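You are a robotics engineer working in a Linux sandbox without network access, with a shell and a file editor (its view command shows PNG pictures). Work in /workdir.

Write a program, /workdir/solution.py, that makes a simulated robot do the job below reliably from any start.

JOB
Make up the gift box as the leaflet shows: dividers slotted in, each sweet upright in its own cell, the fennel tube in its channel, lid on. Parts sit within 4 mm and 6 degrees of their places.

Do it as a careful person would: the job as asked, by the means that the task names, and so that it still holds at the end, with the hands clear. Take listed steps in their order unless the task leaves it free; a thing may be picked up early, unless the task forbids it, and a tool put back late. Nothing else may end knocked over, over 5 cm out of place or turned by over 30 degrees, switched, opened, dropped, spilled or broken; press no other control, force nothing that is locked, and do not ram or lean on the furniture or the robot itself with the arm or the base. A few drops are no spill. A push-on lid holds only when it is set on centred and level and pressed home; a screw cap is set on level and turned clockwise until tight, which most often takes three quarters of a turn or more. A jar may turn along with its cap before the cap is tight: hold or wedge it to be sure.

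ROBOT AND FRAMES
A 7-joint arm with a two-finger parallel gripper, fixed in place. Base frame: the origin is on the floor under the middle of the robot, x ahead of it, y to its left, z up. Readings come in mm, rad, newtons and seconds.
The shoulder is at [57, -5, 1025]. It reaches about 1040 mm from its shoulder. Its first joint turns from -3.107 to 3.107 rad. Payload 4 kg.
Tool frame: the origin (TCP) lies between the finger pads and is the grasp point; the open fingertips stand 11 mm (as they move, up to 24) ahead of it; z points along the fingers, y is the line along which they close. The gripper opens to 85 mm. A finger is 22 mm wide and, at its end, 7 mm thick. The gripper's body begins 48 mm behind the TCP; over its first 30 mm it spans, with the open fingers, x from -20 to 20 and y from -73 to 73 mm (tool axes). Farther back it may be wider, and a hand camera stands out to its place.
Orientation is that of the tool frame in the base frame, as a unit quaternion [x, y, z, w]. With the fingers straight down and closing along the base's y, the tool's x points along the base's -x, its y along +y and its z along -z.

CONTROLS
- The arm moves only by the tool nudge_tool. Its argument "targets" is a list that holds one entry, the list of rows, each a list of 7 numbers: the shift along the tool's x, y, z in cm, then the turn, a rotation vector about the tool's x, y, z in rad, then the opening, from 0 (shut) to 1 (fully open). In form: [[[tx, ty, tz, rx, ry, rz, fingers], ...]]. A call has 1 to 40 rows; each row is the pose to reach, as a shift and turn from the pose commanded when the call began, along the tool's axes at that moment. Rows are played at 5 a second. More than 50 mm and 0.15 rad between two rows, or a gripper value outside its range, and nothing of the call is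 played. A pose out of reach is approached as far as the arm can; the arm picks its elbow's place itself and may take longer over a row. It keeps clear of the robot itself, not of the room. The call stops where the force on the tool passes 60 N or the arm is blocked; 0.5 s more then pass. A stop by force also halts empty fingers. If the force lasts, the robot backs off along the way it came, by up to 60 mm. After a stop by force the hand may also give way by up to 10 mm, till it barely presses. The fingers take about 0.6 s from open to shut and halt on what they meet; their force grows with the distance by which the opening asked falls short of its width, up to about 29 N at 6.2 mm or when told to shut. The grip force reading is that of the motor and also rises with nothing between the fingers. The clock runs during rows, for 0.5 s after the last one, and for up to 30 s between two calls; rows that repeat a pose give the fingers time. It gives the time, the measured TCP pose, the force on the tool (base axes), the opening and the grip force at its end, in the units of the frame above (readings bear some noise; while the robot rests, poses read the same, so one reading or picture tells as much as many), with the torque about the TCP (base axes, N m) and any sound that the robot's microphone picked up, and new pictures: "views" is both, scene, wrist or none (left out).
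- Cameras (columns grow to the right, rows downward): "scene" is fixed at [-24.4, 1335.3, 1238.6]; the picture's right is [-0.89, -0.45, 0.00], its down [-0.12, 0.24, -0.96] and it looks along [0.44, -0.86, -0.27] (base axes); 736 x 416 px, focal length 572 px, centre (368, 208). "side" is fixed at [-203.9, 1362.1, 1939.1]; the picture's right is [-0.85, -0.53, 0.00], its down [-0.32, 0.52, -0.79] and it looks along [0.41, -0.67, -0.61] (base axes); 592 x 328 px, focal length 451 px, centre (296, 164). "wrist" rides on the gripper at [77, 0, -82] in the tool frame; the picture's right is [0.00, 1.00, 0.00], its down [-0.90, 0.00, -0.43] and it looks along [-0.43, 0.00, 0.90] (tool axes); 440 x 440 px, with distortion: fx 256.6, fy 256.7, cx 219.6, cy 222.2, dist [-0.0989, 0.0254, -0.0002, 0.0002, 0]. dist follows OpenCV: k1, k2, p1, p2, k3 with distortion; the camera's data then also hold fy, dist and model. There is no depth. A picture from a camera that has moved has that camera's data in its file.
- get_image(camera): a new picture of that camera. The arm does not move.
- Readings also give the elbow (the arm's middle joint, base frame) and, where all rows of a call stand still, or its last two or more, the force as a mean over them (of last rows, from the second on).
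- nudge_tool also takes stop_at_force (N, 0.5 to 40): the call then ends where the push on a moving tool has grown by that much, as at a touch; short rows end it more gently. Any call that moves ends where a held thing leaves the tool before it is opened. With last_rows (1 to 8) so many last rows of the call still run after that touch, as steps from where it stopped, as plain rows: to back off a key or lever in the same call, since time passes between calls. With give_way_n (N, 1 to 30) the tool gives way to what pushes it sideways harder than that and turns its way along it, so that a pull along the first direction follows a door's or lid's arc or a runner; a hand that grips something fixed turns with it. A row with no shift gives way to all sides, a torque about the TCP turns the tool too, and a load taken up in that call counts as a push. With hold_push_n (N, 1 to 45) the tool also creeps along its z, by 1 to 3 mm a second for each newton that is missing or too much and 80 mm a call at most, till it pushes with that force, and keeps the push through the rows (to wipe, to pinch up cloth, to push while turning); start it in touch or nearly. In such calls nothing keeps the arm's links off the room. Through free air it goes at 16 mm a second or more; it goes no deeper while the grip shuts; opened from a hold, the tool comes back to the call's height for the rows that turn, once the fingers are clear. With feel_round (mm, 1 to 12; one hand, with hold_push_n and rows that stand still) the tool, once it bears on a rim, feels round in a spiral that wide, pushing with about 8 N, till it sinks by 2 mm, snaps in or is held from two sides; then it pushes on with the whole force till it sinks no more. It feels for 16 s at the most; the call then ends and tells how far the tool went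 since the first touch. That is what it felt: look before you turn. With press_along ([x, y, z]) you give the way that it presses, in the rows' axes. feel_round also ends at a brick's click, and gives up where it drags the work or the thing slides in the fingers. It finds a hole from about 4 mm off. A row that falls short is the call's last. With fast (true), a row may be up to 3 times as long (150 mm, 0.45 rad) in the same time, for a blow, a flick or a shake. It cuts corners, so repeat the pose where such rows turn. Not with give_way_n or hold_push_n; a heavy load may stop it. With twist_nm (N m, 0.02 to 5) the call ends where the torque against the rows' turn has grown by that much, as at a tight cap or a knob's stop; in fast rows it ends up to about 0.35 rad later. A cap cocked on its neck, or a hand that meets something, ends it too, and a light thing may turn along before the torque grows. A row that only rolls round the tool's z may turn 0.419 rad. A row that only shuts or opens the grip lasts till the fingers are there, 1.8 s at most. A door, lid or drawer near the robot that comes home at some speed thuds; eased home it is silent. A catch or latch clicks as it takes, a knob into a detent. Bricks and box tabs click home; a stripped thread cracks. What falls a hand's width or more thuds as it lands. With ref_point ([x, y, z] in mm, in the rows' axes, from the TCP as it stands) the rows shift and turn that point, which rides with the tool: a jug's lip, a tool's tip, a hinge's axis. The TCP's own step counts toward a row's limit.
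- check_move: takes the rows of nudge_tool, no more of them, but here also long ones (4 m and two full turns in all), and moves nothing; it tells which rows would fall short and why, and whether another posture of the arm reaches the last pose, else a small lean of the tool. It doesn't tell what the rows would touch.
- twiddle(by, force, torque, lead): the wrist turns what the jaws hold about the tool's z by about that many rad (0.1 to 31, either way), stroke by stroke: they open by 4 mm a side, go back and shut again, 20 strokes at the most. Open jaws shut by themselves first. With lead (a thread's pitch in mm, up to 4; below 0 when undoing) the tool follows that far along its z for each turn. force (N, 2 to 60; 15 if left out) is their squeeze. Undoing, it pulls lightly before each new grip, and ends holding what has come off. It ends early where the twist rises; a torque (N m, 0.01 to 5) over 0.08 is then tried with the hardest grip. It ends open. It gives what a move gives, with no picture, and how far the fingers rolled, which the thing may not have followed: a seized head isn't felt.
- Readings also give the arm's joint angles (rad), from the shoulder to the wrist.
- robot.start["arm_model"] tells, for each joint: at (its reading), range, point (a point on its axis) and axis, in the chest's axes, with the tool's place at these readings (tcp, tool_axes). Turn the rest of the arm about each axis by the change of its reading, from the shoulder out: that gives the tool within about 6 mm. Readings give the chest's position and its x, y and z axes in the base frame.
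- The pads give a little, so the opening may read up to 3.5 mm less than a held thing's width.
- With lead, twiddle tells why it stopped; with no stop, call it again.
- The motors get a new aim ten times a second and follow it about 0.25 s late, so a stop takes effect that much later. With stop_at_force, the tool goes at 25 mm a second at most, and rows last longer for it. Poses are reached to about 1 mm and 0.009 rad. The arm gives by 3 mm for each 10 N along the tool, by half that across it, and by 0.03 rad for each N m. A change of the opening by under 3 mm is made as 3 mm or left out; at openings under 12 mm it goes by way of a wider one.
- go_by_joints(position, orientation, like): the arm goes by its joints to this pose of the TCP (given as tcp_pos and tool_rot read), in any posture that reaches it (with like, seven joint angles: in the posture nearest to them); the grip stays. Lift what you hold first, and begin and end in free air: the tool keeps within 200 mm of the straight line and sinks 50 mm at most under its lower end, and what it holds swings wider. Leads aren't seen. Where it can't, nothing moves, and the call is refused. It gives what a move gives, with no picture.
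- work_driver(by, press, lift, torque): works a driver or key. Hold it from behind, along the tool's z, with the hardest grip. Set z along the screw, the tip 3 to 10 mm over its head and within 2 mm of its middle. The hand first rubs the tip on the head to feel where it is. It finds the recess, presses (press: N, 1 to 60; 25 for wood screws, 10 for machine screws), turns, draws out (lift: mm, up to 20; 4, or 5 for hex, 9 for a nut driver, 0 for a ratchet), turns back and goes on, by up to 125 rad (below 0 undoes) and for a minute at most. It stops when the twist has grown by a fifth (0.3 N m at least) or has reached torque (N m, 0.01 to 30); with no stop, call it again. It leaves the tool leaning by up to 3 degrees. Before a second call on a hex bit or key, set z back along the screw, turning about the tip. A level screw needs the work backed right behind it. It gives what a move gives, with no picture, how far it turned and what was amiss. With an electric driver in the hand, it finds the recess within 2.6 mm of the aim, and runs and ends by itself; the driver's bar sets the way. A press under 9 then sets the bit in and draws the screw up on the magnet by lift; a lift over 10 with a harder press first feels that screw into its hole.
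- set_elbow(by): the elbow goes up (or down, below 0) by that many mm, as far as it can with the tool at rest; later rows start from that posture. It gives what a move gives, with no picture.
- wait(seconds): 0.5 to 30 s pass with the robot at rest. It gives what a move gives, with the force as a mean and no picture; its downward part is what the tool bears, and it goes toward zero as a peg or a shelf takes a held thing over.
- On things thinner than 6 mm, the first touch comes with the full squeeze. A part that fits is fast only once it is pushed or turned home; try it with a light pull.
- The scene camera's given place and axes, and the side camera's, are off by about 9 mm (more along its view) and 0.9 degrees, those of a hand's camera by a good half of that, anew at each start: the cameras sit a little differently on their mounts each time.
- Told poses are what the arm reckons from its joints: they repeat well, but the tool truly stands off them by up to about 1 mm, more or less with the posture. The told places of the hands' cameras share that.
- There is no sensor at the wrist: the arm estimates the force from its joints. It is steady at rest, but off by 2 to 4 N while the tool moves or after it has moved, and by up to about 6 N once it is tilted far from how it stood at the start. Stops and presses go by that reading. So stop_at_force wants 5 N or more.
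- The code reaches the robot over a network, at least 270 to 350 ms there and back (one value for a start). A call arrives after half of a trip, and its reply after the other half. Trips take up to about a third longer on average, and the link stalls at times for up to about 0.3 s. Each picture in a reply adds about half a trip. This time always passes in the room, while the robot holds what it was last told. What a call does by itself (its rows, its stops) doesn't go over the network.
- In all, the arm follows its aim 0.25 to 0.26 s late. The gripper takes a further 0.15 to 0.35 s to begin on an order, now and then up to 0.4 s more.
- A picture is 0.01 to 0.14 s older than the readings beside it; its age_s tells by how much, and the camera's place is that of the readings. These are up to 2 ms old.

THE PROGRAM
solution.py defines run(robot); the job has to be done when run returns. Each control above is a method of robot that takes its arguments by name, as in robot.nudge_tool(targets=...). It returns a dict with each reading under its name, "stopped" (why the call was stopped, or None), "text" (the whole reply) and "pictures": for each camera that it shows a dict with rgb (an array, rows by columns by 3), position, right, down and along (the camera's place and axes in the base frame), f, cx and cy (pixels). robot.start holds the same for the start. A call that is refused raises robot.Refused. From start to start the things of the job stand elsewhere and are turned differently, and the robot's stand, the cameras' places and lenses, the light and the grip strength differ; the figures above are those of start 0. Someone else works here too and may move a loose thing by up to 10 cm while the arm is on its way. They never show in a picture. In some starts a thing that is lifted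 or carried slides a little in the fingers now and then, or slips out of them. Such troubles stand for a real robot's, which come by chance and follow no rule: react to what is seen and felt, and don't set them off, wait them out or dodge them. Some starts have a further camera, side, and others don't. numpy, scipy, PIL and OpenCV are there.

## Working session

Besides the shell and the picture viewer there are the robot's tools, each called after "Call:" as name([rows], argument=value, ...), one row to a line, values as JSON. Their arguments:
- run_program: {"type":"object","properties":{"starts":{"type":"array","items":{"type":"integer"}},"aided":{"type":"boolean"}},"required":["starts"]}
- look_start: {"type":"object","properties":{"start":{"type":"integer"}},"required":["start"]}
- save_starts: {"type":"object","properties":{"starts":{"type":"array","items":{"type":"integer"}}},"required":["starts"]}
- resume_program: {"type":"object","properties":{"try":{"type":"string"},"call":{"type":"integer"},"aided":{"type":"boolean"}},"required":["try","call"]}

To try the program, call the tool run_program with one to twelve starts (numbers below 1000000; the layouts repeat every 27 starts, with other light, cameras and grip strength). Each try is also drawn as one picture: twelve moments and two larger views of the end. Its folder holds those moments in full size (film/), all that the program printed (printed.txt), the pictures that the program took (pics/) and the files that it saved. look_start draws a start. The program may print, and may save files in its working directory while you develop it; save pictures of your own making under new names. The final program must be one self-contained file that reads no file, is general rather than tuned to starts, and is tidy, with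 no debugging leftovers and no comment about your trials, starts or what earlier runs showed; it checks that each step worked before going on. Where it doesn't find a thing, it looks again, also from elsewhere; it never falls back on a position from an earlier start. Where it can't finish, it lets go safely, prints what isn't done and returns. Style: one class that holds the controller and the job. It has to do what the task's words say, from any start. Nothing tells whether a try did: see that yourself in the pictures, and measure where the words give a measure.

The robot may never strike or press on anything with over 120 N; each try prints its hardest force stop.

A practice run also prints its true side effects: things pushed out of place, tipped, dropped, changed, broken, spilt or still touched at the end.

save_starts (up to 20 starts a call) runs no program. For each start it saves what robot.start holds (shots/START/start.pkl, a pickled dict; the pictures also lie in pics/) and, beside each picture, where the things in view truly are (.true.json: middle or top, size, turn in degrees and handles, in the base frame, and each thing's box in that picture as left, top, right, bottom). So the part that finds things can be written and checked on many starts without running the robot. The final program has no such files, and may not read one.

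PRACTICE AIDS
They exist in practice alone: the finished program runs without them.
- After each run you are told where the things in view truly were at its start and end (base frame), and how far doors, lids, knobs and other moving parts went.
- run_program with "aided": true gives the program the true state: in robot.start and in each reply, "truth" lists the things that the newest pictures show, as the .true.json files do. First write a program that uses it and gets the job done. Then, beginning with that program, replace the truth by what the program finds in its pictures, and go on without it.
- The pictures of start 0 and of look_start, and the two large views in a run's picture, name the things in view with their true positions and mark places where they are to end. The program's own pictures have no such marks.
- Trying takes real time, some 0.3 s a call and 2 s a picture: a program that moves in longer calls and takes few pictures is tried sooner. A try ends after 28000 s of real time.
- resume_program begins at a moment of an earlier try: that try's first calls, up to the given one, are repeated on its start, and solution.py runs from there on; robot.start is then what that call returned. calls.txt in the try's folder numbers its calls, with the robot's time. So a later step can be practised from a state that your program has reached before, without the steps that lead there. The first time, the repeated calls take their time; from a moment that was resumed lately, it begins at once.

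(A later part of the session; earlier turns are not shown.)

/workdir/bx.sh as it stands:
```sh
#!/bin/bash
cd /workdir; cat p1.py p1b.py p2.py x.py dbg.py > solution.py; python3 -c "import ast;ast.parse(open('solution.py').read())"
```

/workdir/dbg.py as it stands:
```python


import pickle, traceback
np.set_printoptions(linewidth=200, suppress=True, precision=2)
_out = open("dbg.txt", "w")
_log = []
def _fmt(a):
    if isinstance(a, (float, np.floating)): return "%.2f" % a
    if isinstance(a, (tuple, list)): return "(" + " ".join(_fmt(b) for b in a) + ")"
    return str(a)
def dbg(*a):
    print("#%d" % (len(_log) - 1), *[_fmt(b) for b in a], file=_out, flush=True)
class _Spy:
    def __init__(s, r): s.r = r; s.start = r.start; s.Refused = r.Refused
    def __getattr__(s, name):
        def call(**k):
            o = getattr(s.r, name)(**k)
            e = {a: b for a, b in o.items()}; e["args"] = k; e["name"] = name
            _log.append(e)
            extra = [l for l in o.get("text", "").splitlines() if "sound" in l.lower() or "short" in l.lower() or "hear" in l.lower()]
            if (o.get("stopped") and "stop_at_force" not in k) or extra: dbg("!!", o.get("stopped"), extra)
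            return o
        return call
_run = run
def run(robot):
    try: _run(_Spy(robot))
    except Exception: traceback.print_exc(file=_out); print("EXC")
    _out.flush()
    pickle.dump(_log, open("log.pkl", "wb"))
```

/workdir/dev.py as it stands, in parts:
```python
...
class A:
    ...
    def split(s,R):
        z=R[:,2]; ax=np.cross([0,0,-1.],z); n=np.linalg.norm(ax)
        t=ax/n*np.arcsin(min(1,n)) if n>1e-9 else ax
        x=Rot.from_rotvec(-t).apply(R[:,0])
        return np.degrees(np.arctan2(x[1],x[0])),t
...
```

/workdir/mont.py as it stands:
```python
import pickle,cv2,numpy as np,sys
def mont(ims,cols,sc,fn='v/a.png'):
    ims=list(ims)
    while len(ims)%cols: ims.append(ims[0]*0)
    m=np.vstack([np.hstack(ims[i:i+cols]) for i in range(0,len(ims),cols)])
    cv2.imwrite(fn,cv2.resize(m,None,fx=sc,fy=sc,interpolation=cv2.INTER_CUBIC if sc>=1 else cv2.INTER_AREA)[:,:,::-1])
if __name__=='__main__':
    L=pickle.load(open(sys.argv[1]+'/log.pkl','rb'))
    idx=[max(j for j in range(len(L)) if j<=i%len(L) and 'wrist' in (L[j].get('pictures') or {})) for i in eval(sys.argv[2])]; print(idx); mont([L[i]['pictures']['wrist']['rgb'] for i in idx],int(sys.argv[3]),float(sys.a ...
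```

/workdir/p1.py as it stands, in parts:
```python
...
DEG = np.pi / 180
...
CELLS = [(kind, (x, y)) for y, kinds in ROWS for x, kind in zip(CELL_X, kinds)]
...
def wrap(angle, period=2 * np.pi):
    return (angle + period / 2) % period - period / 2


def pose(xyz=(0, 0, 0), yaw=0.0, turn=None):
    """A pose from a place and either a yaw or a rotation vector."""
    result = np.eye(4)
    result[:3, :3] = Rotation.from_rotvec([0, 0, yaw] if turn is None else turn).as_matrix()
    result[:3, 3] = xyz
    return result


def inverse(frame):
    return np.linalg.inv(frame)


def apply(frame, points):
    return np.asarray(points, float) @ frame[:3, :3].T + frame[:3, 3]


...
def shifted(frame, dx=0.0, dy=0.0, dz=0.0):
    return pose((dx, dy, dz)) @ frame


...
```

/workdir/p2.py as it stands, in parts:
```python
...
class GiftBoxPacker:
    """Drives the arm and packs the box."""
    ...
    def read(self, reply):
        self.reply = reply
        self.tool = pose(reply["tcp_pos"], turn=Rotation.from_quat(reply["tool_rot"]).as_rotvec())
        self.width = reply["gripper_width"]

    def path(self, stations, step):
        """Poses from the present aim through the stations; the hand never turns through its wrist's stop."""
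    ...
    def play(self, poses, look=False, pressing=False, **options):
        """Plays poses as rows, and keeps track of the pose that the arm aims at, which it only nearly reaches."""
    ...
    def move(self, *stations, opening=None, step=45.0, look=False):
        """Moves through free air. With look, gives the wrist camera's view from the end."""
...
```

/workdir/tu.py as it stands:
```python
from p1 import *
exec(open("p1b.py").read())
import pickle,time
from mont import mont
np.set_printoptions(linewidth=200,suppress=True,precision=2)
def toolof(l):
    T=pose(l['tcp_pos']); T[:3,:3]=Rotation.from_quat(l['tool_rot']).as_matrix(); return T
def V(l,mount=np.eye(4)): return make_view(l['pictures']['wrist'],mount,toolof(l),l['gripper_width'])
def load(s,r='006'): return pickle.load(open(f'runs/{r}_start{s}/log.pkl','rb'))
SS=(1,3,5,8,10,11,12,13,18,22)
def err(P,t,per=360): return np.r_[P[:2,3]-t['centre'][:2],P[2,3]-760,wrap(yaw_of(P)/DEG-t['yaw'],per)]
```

```bash
cd /workdir; ls runs/048_start3006; cat runs/048_start3006/printed.txt; ls runs/048_start3006/film; cat ev.py | head -50
```

```text
calls.txt
film
film.png
pics
printed.txt
solution.py
The gift box is made up.
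00_0s.png
01_43s.png
02_101s.png
03_127s.png
04_162s.png
05_206s.png
06_286s.png
07_357s.png
08_443s.png
09_548s.png
10_755s.png
11_852s.png
"""Compact judgement of aided runs from the truth in their logs."""
from tu import *
import sys,glob
NAME={'orange laddu':'laddu','pistachio barfi':'barfi','brown peda':'peda'}
def judge(d):
    L=pickle.load(open(d+'/log.pkl','rb')); Ts=[l['truth'] for l in L if l.get('truth')]
    if not Ts: return 'no truth'
    T=Ts[-1]; b=[t for t in T if t['name']=='open gift box'][0]; B=inverse(pose((*b['centre'][:2],760),b['yaw']*DEG)); o=[]; worst=0
    for t in T:
        p=apply(B,t['centre']); n=t['name']
        if n in NAME:
            e=min(np.hypot(p[0]-x,p[1]-y) for y,ks in ROWS for x,k in zip(CELL_X,ks) if k==NAME[n]); worst=max(worst,e)
            o.append('%.1f'%e+('(%d)'%wrap(t['yaw']-b['yaw'],90) if 'barfi' in n else '')+('T%d'%t['tilt'] if t['tilt']>2 else '')+('Z%d'%p[2] if abs(p[2]-18)>1 else ''))
        elif 'divider' in n:
            e=min(np.hypot(p[0]-x,p[1]-y) for l,x,y,_ in DIVIDERS if l==t['size'][0])
            if e>2 or abs(p[2]-14)>1 or t['tilt']>1: o.append('DIV %.1f z%d t%d'%(e,p[2],t['tilt']))
        elif 'lid' in n: o.append('lid %.1f z%d t%d y%d'%(np.hypot(*p[:2]),p[2],t['tilt'],wrap(t['yaw']-b['yaw'],180)))
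        elif 'box' not in n: o.append('%s %s'%(n,p.round(1)))
    return ' '.join(o)
if __name__=='__main__':
    for d in sorted(glob.glob('runs/%s_start*'%sys.argv[1])): print(d[14:],judge(d))
```

View /workdir/runs/048_start3006/film.png

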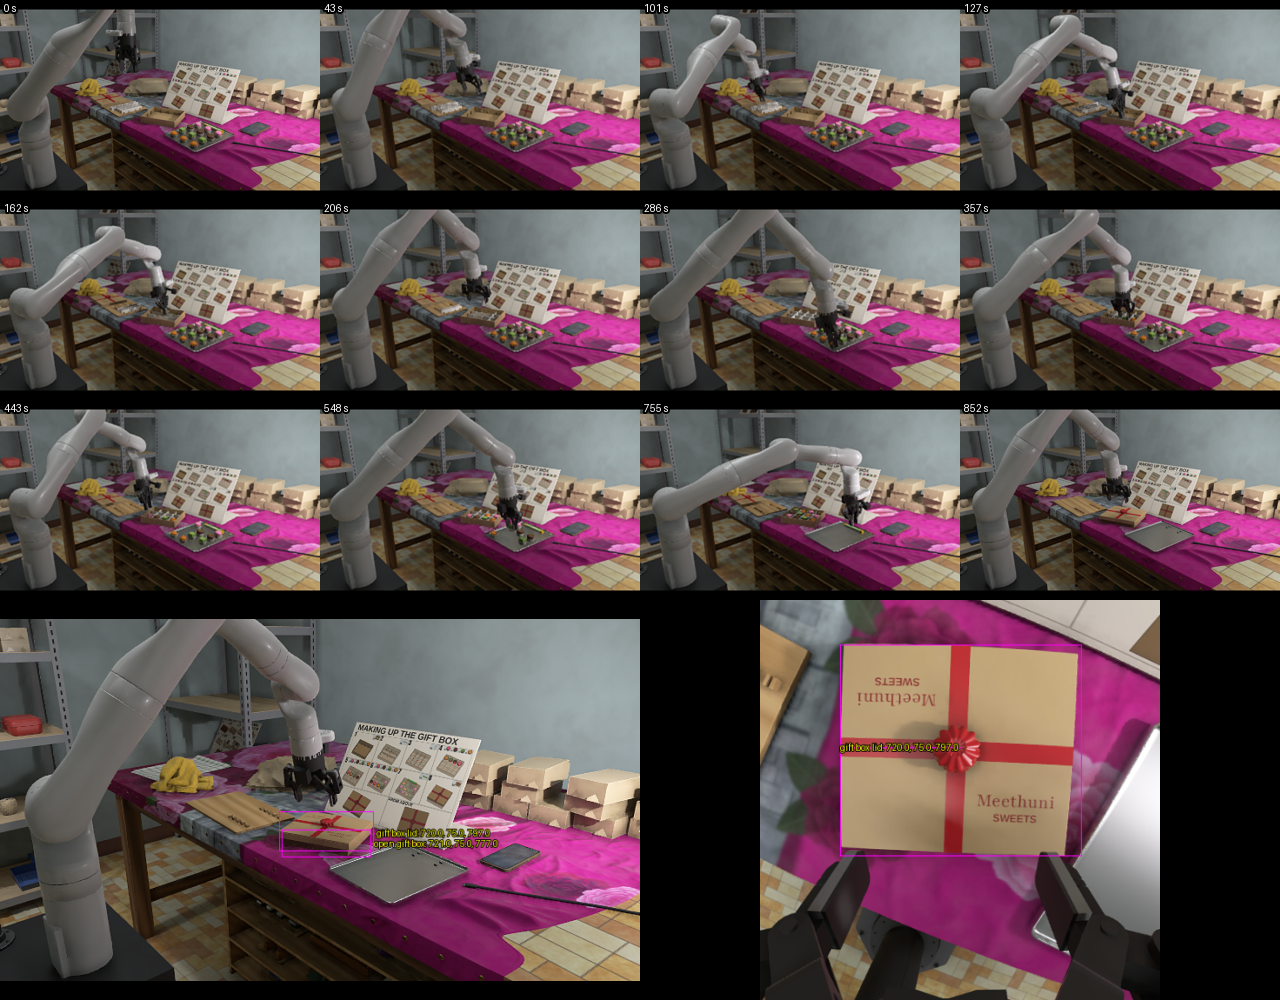

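```bash
cd /workdir && cat > pm.py <<'EOF'
import sys,glob,cv2,numpy as np
from mont import mont
fs=sorted(glob.glob(sys.argv[1]+'/pics/*_wrist.png'),key=lambda f:int(f.split('/')[-1].split('_')[0]))
sel=eval('fs'+sys.argv[2]); print([f.split('/')[-1][:3] for f in sel])
mont([cv2.imread(f)[:,:,::-1] for f in sel],int(sys.argv[3]),float(sys.argv[4]))
EOF
python3 pm.py runs/048_start3006 "[-12:]" 4 0.85; tail -32 runs/048_start3006/calls.txt | tr '\n' ';'; cat runs/048_start3006/pics/$(ls runs/048_start3006/pics | grep json | tail -1)
```

```text
['342', '343', '348', '352', '353', '368', '369', '370', '371', '375', '376', '382']
303 767.3 s nudge_tool;304 769.3 s nudge_tool;305 770.9 s nudge_tool;306 775.0 s nudge_tool;307 779.5 s nudge_tool;308 786.2 s nudge_tool;309 788.4 s nudge_tool;310 790.3 s nudge_tool;311 792.1 s nudge_tool;312 794.0 s nudge_tool;313 795.8 s nudge_tool;314 797.6 s nudge_tool;315 799.5 s nudge_tool;316 801.3 s nudge_tool;317 803.2 s nudge_tool;318 805.0 s nudge_tool;319 806.6 s nudge_tool;320 808.3 s nudge_tool;321 812.1 s nudge_tool;322 818.8 s nudge_tool;323 821.0 s nudge_tool;324 824.0 s nudge_tool;325 827.1 s nudge_tool;326 829.2 s nudge_tool;327 831.2 s nudge_tool;328 836.7 s nudge_tool;329 838.4 s nudge_tool;330 840.1 s nudge_tool;331 844.4 s nudge_tool;332 847.1 s nudge_tool;333 848.7 s nudge_tool;334 851.6 s nudge_tool;{"position": [694.8, 65.2, 997.3], "right": [0.3997, -0.9167, -0.0003], "down": [-0.9125, -0.3979, 0.0953], "along": [-0.0875, -0.0377, -0.9954], "f": 256.6, "cx": 219.6, "cy": 222.2, "fy": 256.7, "dist": [-0.0989, 0.0254, -0.0002, 0.0002, 0], "model": "radial", "age_s": 0.078}
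```

View /workdir/v/a.png

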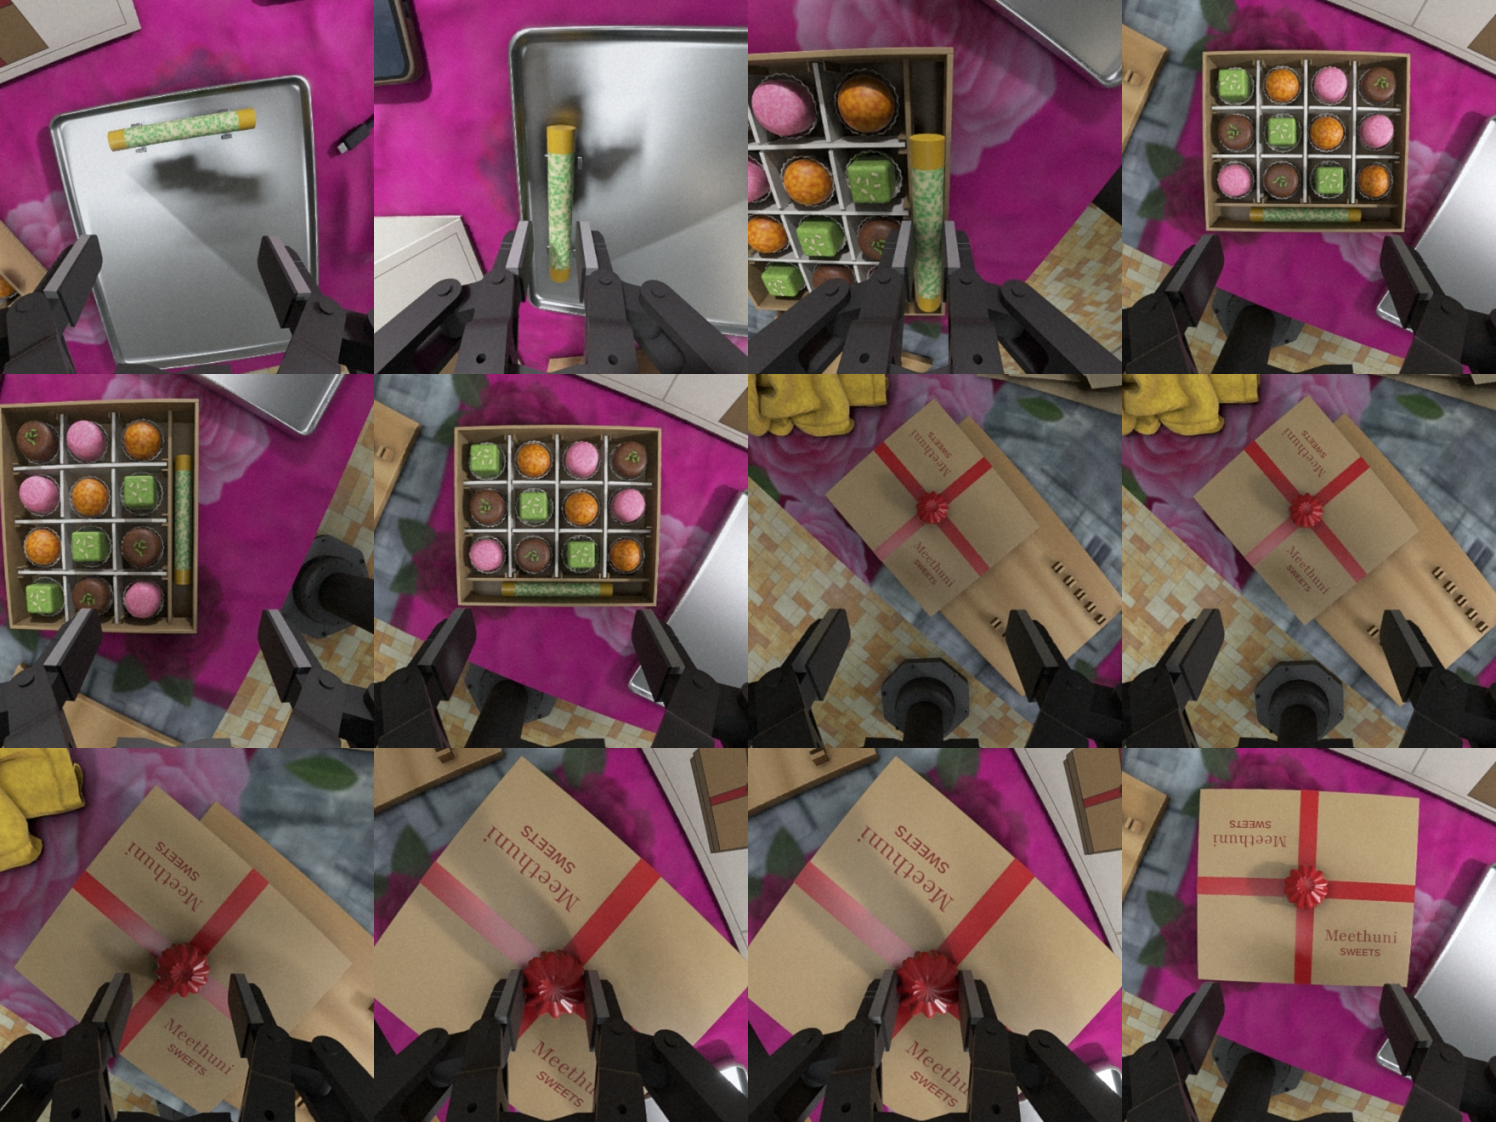

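```bash
cd /workdir && cp solution.py final_v1.py && cat > solution.py <<'EOF'
def run(robot):
    print(robot.start["text"][:900])
EOF
```

```text
(no output)
```

Call:
resume_program(try="048_start3006", call=331, aided=true)

```text
start 3006: the program ran to its end; ended at 845 s after 0 calls; force stops 0; side effects: gb lid is still touched; picture: runs/049_start3006/film.png
truly, at the start (base frame, mm): open gift box middle [719.0, 74.0, 777.0], turned 113.0 degrees; long divider middle [666.0, 374.0, 778.0], turned -5.0 degrees; long divider middle [664.0, 349.0, 778.0], turned -5.0 degrees; short divider middle [662.0, 324.0, 778.0], turned -5.0 degrees; short divider middle [660.0, 299.0, 778.0], turned -5.0 degrees; short divider middle [658.0, 274.0, 778.0], turned -5.0 degrees; gift box lid middle [663.0, 541.0, 786.0], turned -97.0 degrees; orange laddu middle [607.0, -113.0, 778.0], turned -95.0 degrees; orange laddu middle [601.0, -177.0, 778.0], turned -95.0 degrees; orange laddu middle [595.0, -241.0, 778.0], turned -95.0 degrees; pistachio barfi middle [659.0, -118.0, 778.0], turned -95.0 degrees; pistachio barfi middle [653.0, -182.0, 778.0], turned -95.0 degrees; pistachio barfi middle [647.0, -245.0, 778.0], turned -95.0 degrees; brown peda middle [711.0, -123.0, 778.0], turned -95.0 degrees; brown peda middle [705.0, -187.0, 778.0], turned -95.0 degrees; brown peda middle [699.0, -250.0, 778.0], turned -95.0 degrees
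truly, at the end (base frame, mm): open gift box middle [721.0, 75.0, 777.0], turned 112.0 degrees; long divider middle [711.0, 71.0, 774.0], turned -68.0 degrees; long divider middle [753.0, 87.0, 774.0], turned -68.0 degrees; short divider middle [749.0, 36.0, 774.0], turned 22.0 degrees; short divider middle [732.0, 79.0, 774.0], turned 22.0 degrees; short divider middle [715.0, 122.0, 774.0], turned 22.0 degrees; gift box lid middle [720.0, 75.0, 797.0], turned -68.0 degrees; orange laddu middle [770.0, 120.0, 778.0], turned -55.0 degrees; orange laddu middle [744.0, 58.0, 778.0], turned -54.0 degrees; orange laddu middle [717.0, -5.0, 778.0], turned -125.0 degrees; pistachio barfi middle [702.0, 38.0, 778.0], turned -61.0 degrees; pistachio barfi middle [728.0, 99.0, 778.0], turned -61.0 degrees; pistachio barfi middle [754.0, 160.0, 778.0], turned -66.0 degrees; brown peda middle [686.0, 82.0, 778.0], turned -65.0 degrees; brown peda middle [711.0, 141.0, 778.0], turned -148.0 degrees; brown peda middle [806.0, 31.0, 778.0], turned -62.0 degrees
time: 844.4
tcp_pos: [716.3, 67.5, 823.1]
tool_rot: [0.838, 0.517, 0.148, -0.092]
ft_force: [0.5, 0.5, 5.9]
ft_torque: [0.06, -0.05, 0.07]
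gripper_width: 34.7
finger_force: 27.5
joint angles: [-0.342, 1.045, -0.677, 1.15, 0.332, 0.915, 0.93]
elbow: [399.1, -128.2, 1238.9]
joints allow a turn about the tool's z of: [4.712, -2.443]
chest position: [-0.1, 0.0, 1024.9]
chest axes: [[1.0, 0.0, 0.0001], [0.0, 1.0, 0.0], [-0.0001, 0.0, 1.0]]
```

Call:
resume_program(try="048_start3006", call=330, aided=true)

```text
start 3006: the program ran to its end; ended at 840 s after 0 calls; force stops 0; side effects: gb lid is still touched; picture: runs/050_start3006/film.png
truly, at the start (base frame, mm): open gift box middle [719.0, 74.0, 777.0], turned 113.0 degrees; long divider middle [666.0, 374.0, 778.0], turned -5.0 degrees; long divider middle [664.0, 349.0, 778.0], turned -5.0 degrees; short divider middle [662.0, 324.0, 778.0], turned -5.0 degrees; short divider middle [660.0, 299.0, 778.0], turned -5.0 degrees; short divider middle [658.0, 274.0, 778.0], turned -5.0 degrees; gift box lid middle [663.0, 541.0, 786.0], turned -97.0 degrees; orange laddu middle [607.0, -113.0, 778.0], turned -95.0 degrees; orange laddu middle [601.0, -177.0, 778.0], turned -95.0 degrees; orange laddu middle [595.0, -241.0, 778.0], turned -95.0 degrees; pistachio barfi middle [659.0, -118.0, 778.0], turned -95.0 degrees; pistachio barfi middle [653.0, -182.0, 778.0], turned -95.0 degrees; pistachio barfi middle [647.0, -245.0, 778.0], turned -95.0 degrees; brown peda middle [711.0, -123.0, 778.0], turned -95.0 degrees; brown peda middle [705.0, -187.0, 778.0], turned -95.0 degrees; brown peda middle [699.0, -250.0, 778.0], turned -95.0 degrees
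truly, at the end (base frame, mm): open gift box middle [720.0, 75.0, 777.0], turned 113.0 degrees; long divider middle [709.0, 70.0, 774.0], turned -66.0 degrees; long divider middle [751.0, 88.0, 774.0], turned -67.0 degrees; short divider middle [748.0, 36.0, 774.0], turned 24.0 degrees; short divider middle [730.0, 80.0, 774.0], turned 23.0 degrees; short divider middle [712.0, 121.0, 774.0], turned 23.0 degrees; gift box lid middle [720.0, 75.0, 820.0], turned -66.0 degrees; orange laddu middle [763.0, 119.0, 778.0], turned -54.0 degrees; orange laddu middle [738.0, 57.0, 778.0], turned -51.0 degrees; orange laddu middle [715.0, -3.0, 778.0], turned -144.0 degrees; pistachio barfi middle [697.0, 40.0, 778.0], turned -66.0 degrees; pistachio barfi middle [721.0, 100.0, 778.0], turned -66.0 degrees; pistachio barfi middle [744.0, 161.0, 778.0], turned -67.0 degrees; brown peda middle [678.0, 82.0, 778.0], turned -66.0 degrees; brown peda middle [703.0, 141.0, 778.0], turned -145.0 degrees; brown peda middle [799.0, 34.0, 778.0], turned -55.0 degrees
time: 840.1
tcp_pos: [715.6, 67.4, 847.7]
tool_rot: [0.837, 0.519, 0.147, -0.093]
ft_force: [0.6, 0.3, 0.4]
ft_torque: [-0.14, 0.0, 0.14]
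gripper_width: 34.7
finger_force: 27.8
joint angles: [-0.346, 1.016, -0.693, 1.127, 0.321, 0.969, 0.93]
elbow: [392.1, -127.2, 1249.9]
joints allow a turn about the tool's z of: [4.712, -2.443]
chest position: [0.0, 0.0, 1024.9]
chest axes: [[1.0, 0.0, 0.0], [0.0, 1.0, 0.0], [0.0, 0.0, 1.0]]
```

```bash
cd /workdir && cat > x.py <<'EOF'

def report(p, tag):
    T = p.reply["truth"]; b = [t for t in T if t["name"] == "open gift box"][0]; l = [t for t in T if "lid" in t["name"]][0]
    B = inverse(pose((*b["centre"][:2], 760), b["yaw"] * DEG))
    off = []
    for t in T:
        k = {'orange laddu':'laddu','pistachio barfi':'barfi','brown peda':'peda'}.get(t["name"])
        if k:
            q = apply(B, t["centre"]); off.append(min((q[:2] - c for kk, c in CELLS if kk == k), key=np.linalg.norm))
    dbg(tag, p.tool[:3, 3], p.reply["ft_force"], "box", np.array(b["centre"]), b["yaw"], b["tilt"], "lid", apply(B, l["centre"]), wrap(l["yaw"] - b["yaw"], 180), l["tilt"], "sw", np.mean(off, 0), (p.reply["stopped"] or "")[:20])

def run(robot):
    p = GiftBoxPacker(robot); p.opening = 0.0
    p.play([p.aim] * 2, look=True, pressing=True); report(p, "start")
    top = p.aim
    for d in (4, 6, 8, 10, 12, 14, 16, 18, 20, 21, 22, 23, 24, 25, 26, 27, 28):
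        p.play([shifted(top, dz=-d)] * 2, look=True, pressing=True); report(p, d)
        if p.reply["ft_force"][2] > 18: break
EOF
./bx.sh
```

```text
(no output)
```

Call:
resume_program(try="048_start3006", call=330, aided=true)

```text
start 3006: the program ran to its end; ended at 866 s after 18 calls; force stops 0; side effects: gb lid is still touched; picture: runs/051_start3006/film.png
truly, at the start (base frame, mm): open gift box middle [719.0, 74.0, 777.0], turned 113.0 degrees; long divider middle [666.0, 374.0, 778.0], turned -5.0 degrees; long divider middle [664.0, 349.0, 778.0], turned -5.0 degrees; short divider middle [662.0, 324.0, 778.0], turned -5.0 degrees; short divider middle [660.0, 299.0, 778.0], turned -5.0 degrees; short divider middle [658.0, 274.0, 778.0], turned -5.0 degrees; gift box lid middle [663.0, 541.0, 786.0], turned -97.0 degrees; orange laddu middle [607.0, -113.0, 778.0], turned -95.0 degrees; orange laddu middle [601.0, -177.0, 778.0], turned -95.0 degrees; orange laddu middle [595.0, -241.0, 778.0], turned -95.0 degrees; pistachio barfi middle [659.0, -118.0, 778.0], turned -95.0 degrees; pistachio barfi middle [653.0, -182.0, 778.0], turned -95.0 degrees; pistachio barfi middle [647.0, -245.0, 778.0], turned -95.0 degrees; brown peda middle [711.0, -123.0, 778.0], turned -95.0 degrees; brown peda middle [705.0, -187.0, 778.0], turned -95.0 degrees; brown peda middle [699.0, -250.0, 778.0], turned -95.0 degrees
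truly, at the end (base frame, mm): open gift box middle [720.0, 75.0, 777.0], turned 113.0 degrees; gift box lid middle [720.0, 74.0, 797.0], turned -66.0 degrees; gift box leaflet middle [968.0, 30.0, 893.0], turned -87.0 degrees; steel sweet tray middle [699.0, -186.0, 766.0], turned -95.0 degrees; divider board middle [671.0, 429.0, 768.0], turned -95.0 degrees; narrow purple reel middle [805.0, -86.0, 454.0], turned -90.0 degrees; charging plug middle [758.0, -337.0, 763.0], turned -154.0 degrees; near lid corner tab middle [950.0, 441.0, 761.0], turned to 0.0 degrees (shut 90.0, open 0.0)
truly, parts that move: near lid corner tab turns from 90 (shut) to 0 (open) degrees: 0 at the start, 0 to 0 on the way, 0 at the end
```

```bash
cd /workdir && cat runs/$(ls runs | tail -1)/dbg.txt
```

```text
#0 start [715.6  67.4 847.8] (0.60 0.40 0.50) box [720.  75. 777.] 113.00 0 lid [ 0.  0. 60.] 1.00 0 sw [-0.41  0.28] 
#1 4 [715.6  67.4 843.4] (0.80 0.50 0.30) box [720.  75. 777.] 113.00 0 lid [ 0.  0. 56.] 1.00 0 sw [-0.41  0.28] 
#2 6 [715.3  67.2 841.6] (0.90 0.70 0.30) box [720.  75. 777.] 113.00 0 lid [ 0.  0. 54.] 1.00 0 sw [-0.41  0.28] 
#3 8 [715.4  67.  838.8] (1.20 0.10 0.60) box [720.  75. 777.] 113.00 0 lid [ 0.  0. 51.] 1.00 0 sw [-0.41  0.28] 
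#4 10 [715.5  67.2 837.8] (1.10 0.00 0.60) box [720.  75. 777.] 113.00 0 lid [ 0.  0. 50.] 1.00 0 sw [-0.41  0.28] 
#5 12 [715.5  67.3 834.8] (1.00 -0.20 0.70) box [720.  75. 777.] 113.00 0 lid [ 0.  0. 47.] 1.00 0 sw [-0.41  0.28] 
#6 14 [715.8  67.4 833.7] (0.60 -0.20 0.70) box [720.  75. 777.] 113.00 0 lid [ 0.  0. 46.] 1.00 0 sw [-0.41  0.28] 
#7 16 [715.   66.8 831.1] (0.80 0.00 0.00) box [720.  75. 777.] 113.00 0 lid [ 0.39  0.92 43.  ] 1.00 0 sw [-0.41  0.28] 
#8 18 [714.8  67.  828.9] (0.50 0.10 0.30) box [720.  75. 777.] 113.00 0 lid [ 0.39  0.92 41.  ] 1.00 0 sw [-0.41  0.28] 
#9 20 [715.1  66.9 826.7] (0.50 0.00 0.10) box [720.  75. 777.] 113.00 0 lid [ 0.39  0.92 39.  ] 1.00 0 sw [-0.41  0.28] 
#10 21 [715.3  66.8 826. ] (0.60 0.20 0.20) box [720.  75. 777.] 113.00 0 lid [ 0.39  0.92 38.  ] 1.00 0 sw [-0.41  0.28] 
#11 22 [715.3  66.9 825.8] (0.60 0.20 0.10) box [720.  75. 777.] 113.00 0 lid [ 0.  0. 38.] 1.00 0 sw [-0.41  0.28] 
#12 23 [715.4  67.1 825.1] (0.60 0.30 1.70) box [720.  75. 777.] 113.00 0 lid [ 0.  0. 37.] 1.00 0 sw [-0.41  0.28] 
#13 24 [715.2  66.7 824.9] (-0.10 -0.20 3.30) box [720.  75. 777.] 113.00 0 lid [ 0.39  0.92 37.  ] 1.00 0 sw [-0.41  0.28] 
#14 25 [715.3  66.6 824.6] (0.10 0.20 4.60) box [720.  75. 777.] 113.00 0 lid [-0.92  0.39 37.  ] 1.00 0 sw [-0.41  0.28] 
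#15 26 [715.7  66.7 824.9] (-1.60 0.10 6.10) box [720.  75. 777.] 113.00 0 lid [-0.92  0.39 37.  ] 1.00 0 sw [-0.41  0.28] 
#16 27 [715.8  66.6 824.9] (-2.40 -0.40 8.00) box [720.  75. 777.] 113.00 0 lid [-0.92  0.39 37.  ] 1.00 0 sw [-0.41  0.28] 
#17 28 [715.9  66.6 824.8] (-0.40 -0.40 7.90) box [720.  75. 777.] 113.00 0 lid [-0.92  0.39 37.  ] 1.00 0 sw [-0.41  0.28] 
```

```bash
cd /workdir && python3 - <<'EOF'
s=open('x.py').read()
s=s[:s.index('def run(robot)')]+'''def run(robot):
    p = GiftBoxPacker(robot); p.opening = 0.0
    top = p.aim
    for k in range(10):
        p.play(p.path([shifted(top, dz=-29)], 2.0), look=True, pressing=True, stop_at_force=15); report(p, k)
        dbg(p.reply["text"].replace("\\n", " | ")[:60], p.reply["ft_torque"], p.width, [l for l in p.reply["text"].splitlines() if "sound" in l or "hear" in l])
        p.move(top, step=3.0); p.move(top)
'''
open('x.py','w').write(s)
EOF
./bx.sh
```

```text
(no output)
```

Call:
resume_program(try="048_start3006", call=330, aided=true)

```text
start 3006: the program ran to its end; ended at 923 s after 30 calls; force stops 0; side effects: gb lid is still touched; picture: runs/052_start3006/film.png
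truly, at the start (base frame, mm): open gift box middle [719.0, 74.0, 777.0], turned 113.0 degrees; long divider middle [666.0, 374.0, 778.0], turned -5.0 degrees; long divider middle [664.0, 349.0, 778.0], turned -5.0 degrees; short divider middle [662.0, 324.0, 778.0], turned -5.0 degrees; short divider middle [660.0, 299.0, 778.0], turned -5.0 degrees; short divider middle [658.0, 274.0, 778.0], turned -5.0 degrees; gift box lid middle [663.0, 541.0, 786.0], turned -97.0 degrees; orange laddu middle [607.0, -113.0, 778.0], turned -95.0 degrees; orange laddu middle [601.0, -177.0, 778.0], turned -95.0 degrees; orange laddu middle [595.0, -241.0, 778.0], turned -95.0 degrees; pistachio barfi middle [659.0, -118.0, 778.0], turned -95.0 degrees; pistachio barfi middle [653.0, -182.0, 778.0], turned -95.0 degrees; pistachio barfi middle [647.0, -245.0, 778.0], turned -95.0 degrees; brown peda middle [711.0, -123.0, 778.0], turned -95.0 degrees; brown peda middle [705.0, -187.0, 778.0], turned -95.0 degrees; brown peda middle [699.0, -250.0, 778.0], turned -95.0 degrees
truly, at the end (base frame, mm): open gift box middle [720.0, 75.0, 777.0], turned 114.0 degrees; gift box lid middle [719.0, 75.0, 821.0], turned -66.0 degrees; pistachio barfi middle [698.0, 40.0, 778.0], turned -66.0 degrees; gift box leaflet middle [968.0, 30.0, 893.0], turned -87.0 degrees; steel sweet tray middle [699.0, -186.0, 766.0], turned -95.0 degrees; divider board middle [671.0, 429.0, 768.0], turned -95.0 degrees; charging plug middle [758.0, -337.0, 763.0], turned -154.0 degrees; narrow purple reel middle [805.0, -86.0, 454.0], turned -90.0 degrees; near lid corner tab middle [950.0, 441.0, 761.0], turned to 0.0 degrees (shut 90.0, open 0.0)
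truly, parts that move: near lid corner tab turns from 90 (shut) to 0 (open) degrees: 0 at the start, 0 to 0 on the way, 0 at the end
```

```bash
cd /workdir && cat runs/$(ls runs | tail -1)/dbg.txt
```

```text
#0 0 [715.9  67.2 824.7] (-0.80 0.30 9.10) box [720.  75. 777.] 113.00 0 lid [ 0.  0. 37.] 1.00 0 sw [-0.41  0.28] 
#0 time: 843.9 | tcp_pos: [715.9, 67.2, 824.7] | tool_rot: [0.8 (-0.09 0.10 0.01) 34.70 ()
#3 1 [715.4  67.  824.7] (-2.60 -0.60 9.00) box [720.  75. 777.] 113.00 0 lid [ 0.  0. 37.] 1.00 0 sw [-0.41  0.28] 
#3 time: 852.2 | tcp_pos: [715.4, 67.0, 824.7] | tool_rot: [0.8 (-0.09 0.02 0.16) 34.70 ()
#6 2 [715.8  67.4 824.8] (-2.60 -1.20 8.20) box [720.  75. 777.] 113.00 0 lid [ 0.  0. 37.] 1.00 0 sw [-0.41  0.28] 
#6 time: 860.5 | tcp_pos: [715.8, 67.4, 824.8] | tool_rot: [0.8 (0.06 -0.07 0.13) 34.70 ()
#9 3 [716.3  66.9 824.4] (-3.10 -1.50 9.00) box [720.  75. 777.] 113.00 0 lid [ 0.  0. 37.] 1.00 0 sw [-0.41  0.28] 
#9 time: 868.9 | tcp_pos: [716.3, 66.9, 824.4] | tool_rot: [0.8 (-0.03 -0.06 0.10) 34.70 ()
#12 4 [715.6  67.5 824.5] (-2.20 -1.80 7.60) box [720.  75. 777.] 113.00 0 lid [ 0.  0. 37.] 1.00 0 sw [-0.54 -0.02] 
#12 time: 877.2 | tcp_pos: [715.6, 67.5, 824.5] | tool_rot: [0.8 (-0.05 -0.09 0.06) 34.70 ()
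#15 5 [715.9  67.6 824.3] (-2.30 -0.50 8.00) box [720.  75. 777.] 114.00 0 lid [-0.  0. 37.] 0.00 0 sw [0.08 0.38] 
#15 time: 885.5 | tcp_pos: [715.9, 67.6, 824.3] | tool_rot: [0.8 (0.04 -0.14 0.13) 34.70 ()
#18 6 [715.9  67.4 824.2] (-2.50 -0.80 8.30) box [720.  75. 777.] 114.00 0 lid [-0.  0. 37.] 0.00 0 sw [0.08 0.38] 
#18 time: 893.8 | tcp_pos: [715.9, 67.4, 824.2] | tool_rot: [0.8 (-0.06 -0.06 0.04) 34.70 ()
#21 7 [715.8  67.8 824. ] (-2.40 -1.90 9.00) box [720.  75. 777.] 114.00 0 lid [-0.  0. 37.] 0.00 0 sw [0.08 0.38] 
#21 time: 902.1 | tcp_pos: [715.8, 67.8, 824.0] | tool_rot: [0.8 (0.13 0.09 0.19) 34.70 ()
#24 8 [715.8  67.6 824.2] (-2.50 -0.80 8.00) box [720.  75. 777.] 114.00 0 lid [-0.  0. 37.] 0.00 0 sw [0.08 0.38] 
#24 time: 910.4 | tcp_pos: [715.8, 67.6, 824.2] | tool_rot: [0.8 (-0.06 -0.01 -0.02) 34.70 ()
#27 9 [715.7  67.7 823.8] (-3.40 -1.20 8.30) box [720.  75. 777.] 114.00 0 lid [-0.  0. 37.] 0.00 0 sw [0.08 0.38] 
#27 time: 918.7 | tcp_pos: [715.7, 67.7, 823.8] | tool_rot: [0.8 (-0.07 -0.04 -0.03) 34.70 ()
```

```bash
cd /workdir && python3 - <<'EOF'
s=open('x.py').read()
s=s[:s.index('def run(robot)')]+'''def run(robot):
    p = GiftBoxPacker(robot); p.opening = 0.0
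    top0 = p.aim
    for dx, dy in ((0.7, 0), (1.4, 0), (-0.7, 0), (-1.4, 0), (0, 1.4), (0, -1.4), (2.1, 0), (-2.1, 0), (0, 2.1), (0, -2.1), (2.8, 0), (-2.8, 0), (0, 2.8), (0, -2.8)):
        top = shifted(top0, dx, dy)
        p.move(top); p.move(top)
        t = p.reply["time"]
        p.play(p.path([shifted(top, dz=-29)], 2.0), look=True, pressing=True, stop_at_force=15); report(p, (dx, dy, p.reply["time"] - t))
        p.move(top, step=3.0)
'''
open('x.py','w').write(s)
EOF
./bx.sh
```

```text
(no output)
```

Call:
resume_program(try="048_start3006", call=330, aided=true)

```text
start 3006: the program ran to its end; ended at 965 s after 56 calls; force stops 0; side effects: gb lid is still touched; picture: runs/053_start3006/film.png
truly, at the start (base frame, mm): open gift box middle [719.0, 74.0, 777.0], turned 113.0 degrees; long divider middle [666.0, 374.0, 778.0], turned -5.0 degrees; long divider middle [664.0, 349.0, 778.0], turned -5.0 degrees; short divider middle [662.0, 324.0, 778.0], turned -5.0 degrees; short divider middle [660.0, 299.0, 778.0], turned -5.0 degrees; short divider middle [658.0, 274.0, 778.0], turned -5.0 degrees; gift box lid middle [663.0, 541.0, 786.0], turned -97.0 degrees; orange laddu middle [607.0, -113.0, 778.0], turned -95.0 degrees; orange laddu middle [601.0, -177.0, 778.0], turned -95.0 degrees; orange laddu middle [595.0, -241.0, 778.0], turned -95.0 degrees; pistachio barfi middle [659.0, -118.0, 778.0], turned -95.0 degrees; pistachio barfi middle [653.0, -182.0, 778.0], turned -95.0 degrees; pistachio barfi middle [647.0, -245.0, 778.0], turned -95.0 degrees; brown peda middle [711.0, -123.0, 778.0], turned -95.0 degrees; brown peda middle [705.0, -187.0, 778.0], turned -95.0 degrees; brown peda middle [699.0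, -250.0, 778.0], turned -95.0 degrees
truly, at the end (base frame, mm): open gift box middle [718.0, 75.0, 777.0], turned 116.0 degrees; gift box lid middle [720.0, 73.0, 822.0], turned -64.0 degrees; orange laddu middle [716.0, -2.0, 778.0], turned -142.0 degrees; pistachio barfi middle [697.0, 40.0, 778.0], turned -64.0 degrees; brown peda middle [676.0, 81.0, 778.0], turned -64.0 degrees; coconut sweet middle [656.0, 123.0, 778.0], turned -141.0 degrees; gift box leaflet middle [968.0, 30.0, 893.0], turned -87.0 degrees; steel sweet tray middle [699.0, -186.0, 766.0], turned -95.0 degrees; divider board middle [671.0, 429.0, 768.0], turned -95.0 degrees; charging plug middle [758.0, -337.0, 763.0], turned -154.0 degrees; narrow purple reel middle [805.0, -86.0, 454.0], turned -90.0 degrees
truly, parts that move: near lid corner tab turns from 90 (shut) to 0 (open) degrees: 0 at the start, 0 to 0 on the way, 0 at the end
```

```bash
cd /workdir && cat runs/$(ls runs | tail -1)/dbg.txt
```

```text
#2 (0.70 0 3.80) [716.1  66.9 824.7] (-1.30 -0.50 9.10) box [720.  75. 777.] 113.00 0 lid [ 0.  0. 37.] 1.00 0 sw [-0.41  0.28] 
#6 (1.40 0 3.90) [716.9  67.1 824.8] (-2.60 -1.00 11.00) box [720.  75. 777.] 114.00 0 lid [-0.41 -0.91 37.  ] 0.00 0 sw [0.21 0.69] 
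#10 (-0.70 0 3.80) [715.1  67.6 824.7] (-2.50 -1.40 8.10) box [720.  75. 777.] 114.00 0 lid [ 0.41  0.91 37.  ] 0.00 0 sw [0.08 0.38] 
#14 (-1.40 0 3.90) [714.6  67.4 824.4] (-3.30 -1.50 7.70) box [720.  75. 777.] 114.00 0 lid [ 0.41  0.91 37.  ] 0.00 0 sw [0.08 0.38] 
#18 (0 1.40 3.80) [716.2  68.1 824.3] (-1.80 -1.70 8.50) box [720.  75. 777.] 114.00 0 lid [ 0.51 -1.32 37.  ] 0.00 0 sw [0.21 0.69] 
#22 (0 -1.40 3.90) [716.   65.  831.9] (1.70 -1.00 2.00) box [719.  75. 777.] 114.00 0 lid [-2.23 -0.1  46.  ] 0.00 5 sw [ 0.41 -0.5 ] stopped in row 15: t
#26 (2.10 0 3.90) [717.2  67.9 823.3] (-4.40 -1.80 9.00) box [720.  76. 777.] 114.00 0 lid [-0.41 -0.91 37.  ] 0.00 0 sw [ 0.25 -0.06] 
#30 (-2.10 0 3.80) [714.   67.3 823. ] (1.60 -0.60 8.90) box [719.  76. 777.] 114.00 0 lid [-0.51  1.32 37.  ] 0.00 0 sw [-0.06  0.08] 
#34 (0 2.10 3.20) [715.8  69.2 839.2] (-0.20 -0.50 1.70) box [718.  75. 777.] 114.00 0 lid [ 1.01 -2.64 53.  ] 0.00 0 sw [ 0.55 -0.19] stopped in row 11: t
#38 (0 -2.10 3.90) [716.1  64.9 831.1] (1.80 -1.30 2.70) box [718.  76. 777.] 114.00 0 lid [-3.55 -0.61 46.  ] 1.00 5 sw [-0.36  0.21] stopped in row 15: t
#42 (2.80 0 3.90) [718.5  67.5 830.1] (-0.60 -0.40 -0.20) box [720.  76. 777.] 115.00 0 lid [-1.75 -1.39 44.  ] 0.00 4 sw [-0.05  0.76] stopped in row 15: t
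#46 (-2.80 0 3.80) [713.8  67.7 823.2] (1.80 -1.00 8.50) box [720.  75. 777.] 115.00 0 lid [ 1.75  1.39 37.  ] 0.00 0 sw [0.86 0.33] 
#50 (0 2.80 3.20) [716.   69.9 839.1] (0.20 -1.20 -0.10) box [718.  75. 777.] 116.00 0 lid [ 1.82 -3.11 53.  ] 0.00 0 sw [0.44 0.11] stopped in row 11: t
#54 (0 -2.80 3.10) [715.8  64.7 839. ] (0.50 -1.30 0.30) box [718.  75. 777.] 116.00 0 lid [-2.67 -0.92 53.  ] 0.00 0 sw [ 0.74 -0.04] stopped in row 11: t
```

```bash
cd /workdir && python3 pm.py runs/048_start3007 "[-15:]" 5 0.7; tail -75 runs/048_start3007/calls.txt | awk '{printf "%s:%s ", $1, $2}'; grep -n "def search_lid" -A75 p1.py
```

```text
['389', '390', '396', '397', '398', '399', '404', '405', '406', '407', '412', '413', '414', '416', '421']
299:771.5 300:774.4 301:775.9 302:777.3 303:779.3 304:781.0 305:783.2 306:791.8 307:795.5 308:799.5 309:802.3 310:804.5 311:806.4 312:811.6 313:813.1 314:814.7 315:816.8 316:818.4 317:822.4 318:827.0 319:830.5 320:832.7 321:834.5 322:836.4 323:838.2 324:840.1 325:841.9 326:843.8 327:845.6 328:847.4 329:849.3 330:850.9 331:852.5 332:857.6 333:863.5 334:865.2 335:867.8 336:869.3 337:870.5 338:871.8 339:873.4 340:876.1 341:878.7 342:881.8 343:885.0 344:886.5 345:887.7 346:889.0 347:890.6 348:893.2 349:895.9 350:898.9 351:901.8 352:903.3 353:904.6 354:905.8 355:907.5 356:910.1 357:912.8 358:915.6 359:918.8 360:920.3 361:921.5 362:922.8 363:924.4 364:927.0 365:929.7 366:932.5 367:935.5 368:936.9 369:938.2 370:939.4 371:941.0 372:943.7 373:945.3 719:def search_lid(view, centre, radius, z=BOARD + LID_HEIGHT):
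720-    """The lid by its crossed ribbons: score and the pose of the middle of its top."""
721-    step, reach = 2.5, 120
722-    colours, seen, x, y = plan(view, pose((*centre[:2], z)), radius + reach, radius + reach, step)
723-
724-    def template(u, v):
725-        u, v = np.abs(u), np.abs(v)
726-        on_lid = (u < LID_HALF[0]) & (v < LID_HALF[1])
727-        arms = on_lid & (np.minimum(u, v) < RIBBON_HALF)
728-        flanks = on_lid & (np.minimum(u, v) > RIBBON_HALF + 3) & (np.minimum(u, v) < 25) & (np.hypot(u, v) > 25)
729-        past = ~on_lid & (np.minimum(u, v) < RIBBON_HALF) & (np.maximum(u, v) < 112)
730-        return mean_over(arms) - mean_over(flanks) - 0.2 * mean_over(past), 0.5 * mean_over(flanks)
731-
732-    layers = likeness(colours, "ribbon") * seen, likeness(colours, "card") * seen - 1
733-    score, yaws = sweep(layers, template, reach, step, np.arange(0, 180, 3) * DEG)
734-    return peak(np.where(np.hypot(x, y) <= radius, score, -1), yaws, x, y, centre, z)
735-
736-
737-def ribbon_edges():
738-    """The sides of both ribbons, from the bow out."""
739-    edges = []
740-    for axis in (0, 1):
741-        end = LID_HALF[1 - axis] - 3
742-        for side in (-1, 1):
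743-            edges += [(axis, side * RIBBON_HALF, 0.0, -end, -26, side), (axis, side * RIBBON_HALF, 0.0, 26, end, side)]
744-    return edges
745-
746-
747-def refine_lid(view, lid, span=9.0, slack=(10, 10, 4, 0.06, 0.06, 0.1)):
748-    """The lid's pose, tilt included, from its ribbons and the edges of its top."""
749-    ends = [(axis, side * LID_HALF[axis], 0.0, -5, 5, side) for axis in (0, 1) for side in (-1, 1)]
750-    for reach in (span, 4.0):
751-        hits = np.vstack([find_edges(view, lid, ribbon_edges(), reach, "ribbon"),
752-                          find_edges(view, lid, ends, reach, "ribbon", chunk=2.5)])
753-        if len(hits) < 12:
754-            return None
755-        lid = fit_edges(view, lid, hits, reach / 4, slack)
756-    for reach, tolerance in ((2.5, 0.6), (1.3, 0.25)):
757-        hits = find_edges(view, lid, ribbon_edges() + rim_edges(LID_HALF, 0.0, 4), reach)
758-        if len(hits) < 20:
759-            return None
760-        lid = fit_edges(view, lid, hits, tolerance, slack)
761-    hits = hits[np.abs(edge_errors(view.camera, lid, hits)) < 0.7]
762-    if min(np.sum(hits[:, 3] == 0), np.sum(hits[:, 3] == 1)) < 8:
763-        return None
764-    return SimpleNamespace(pose=lid, hits=hits)
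```

View /workdir/v/a.png

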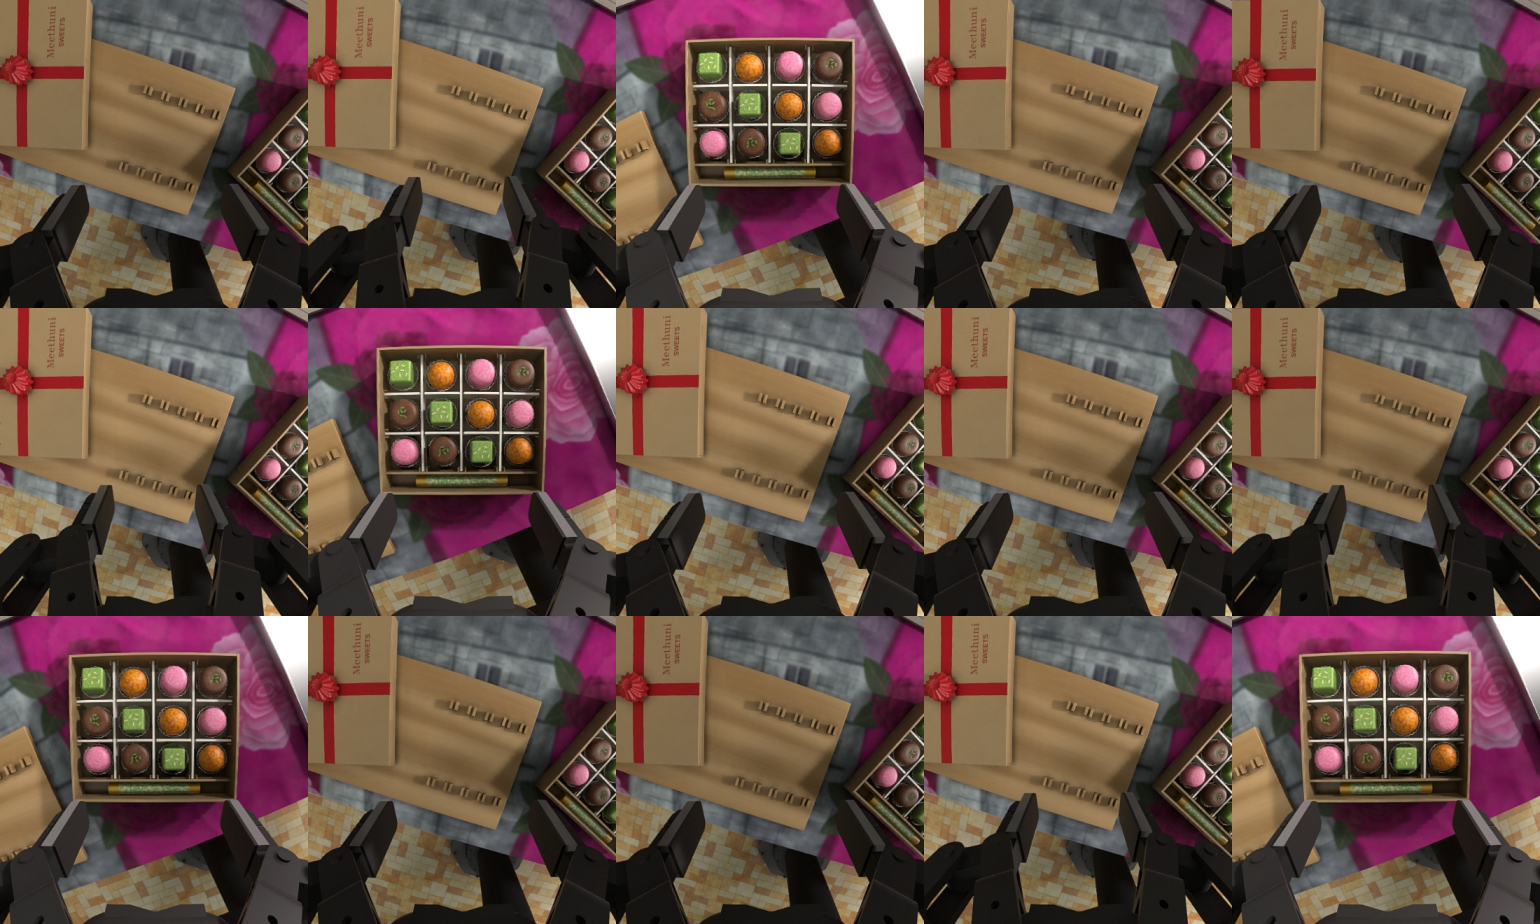

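```bash
cd /workdir && cat > solution.py <<'EOF'
def run(robot):
    print(robot.start["text"][:1200])
    print(robot.start.get("arm_model"))
EOF
```

```text
(no output)
```

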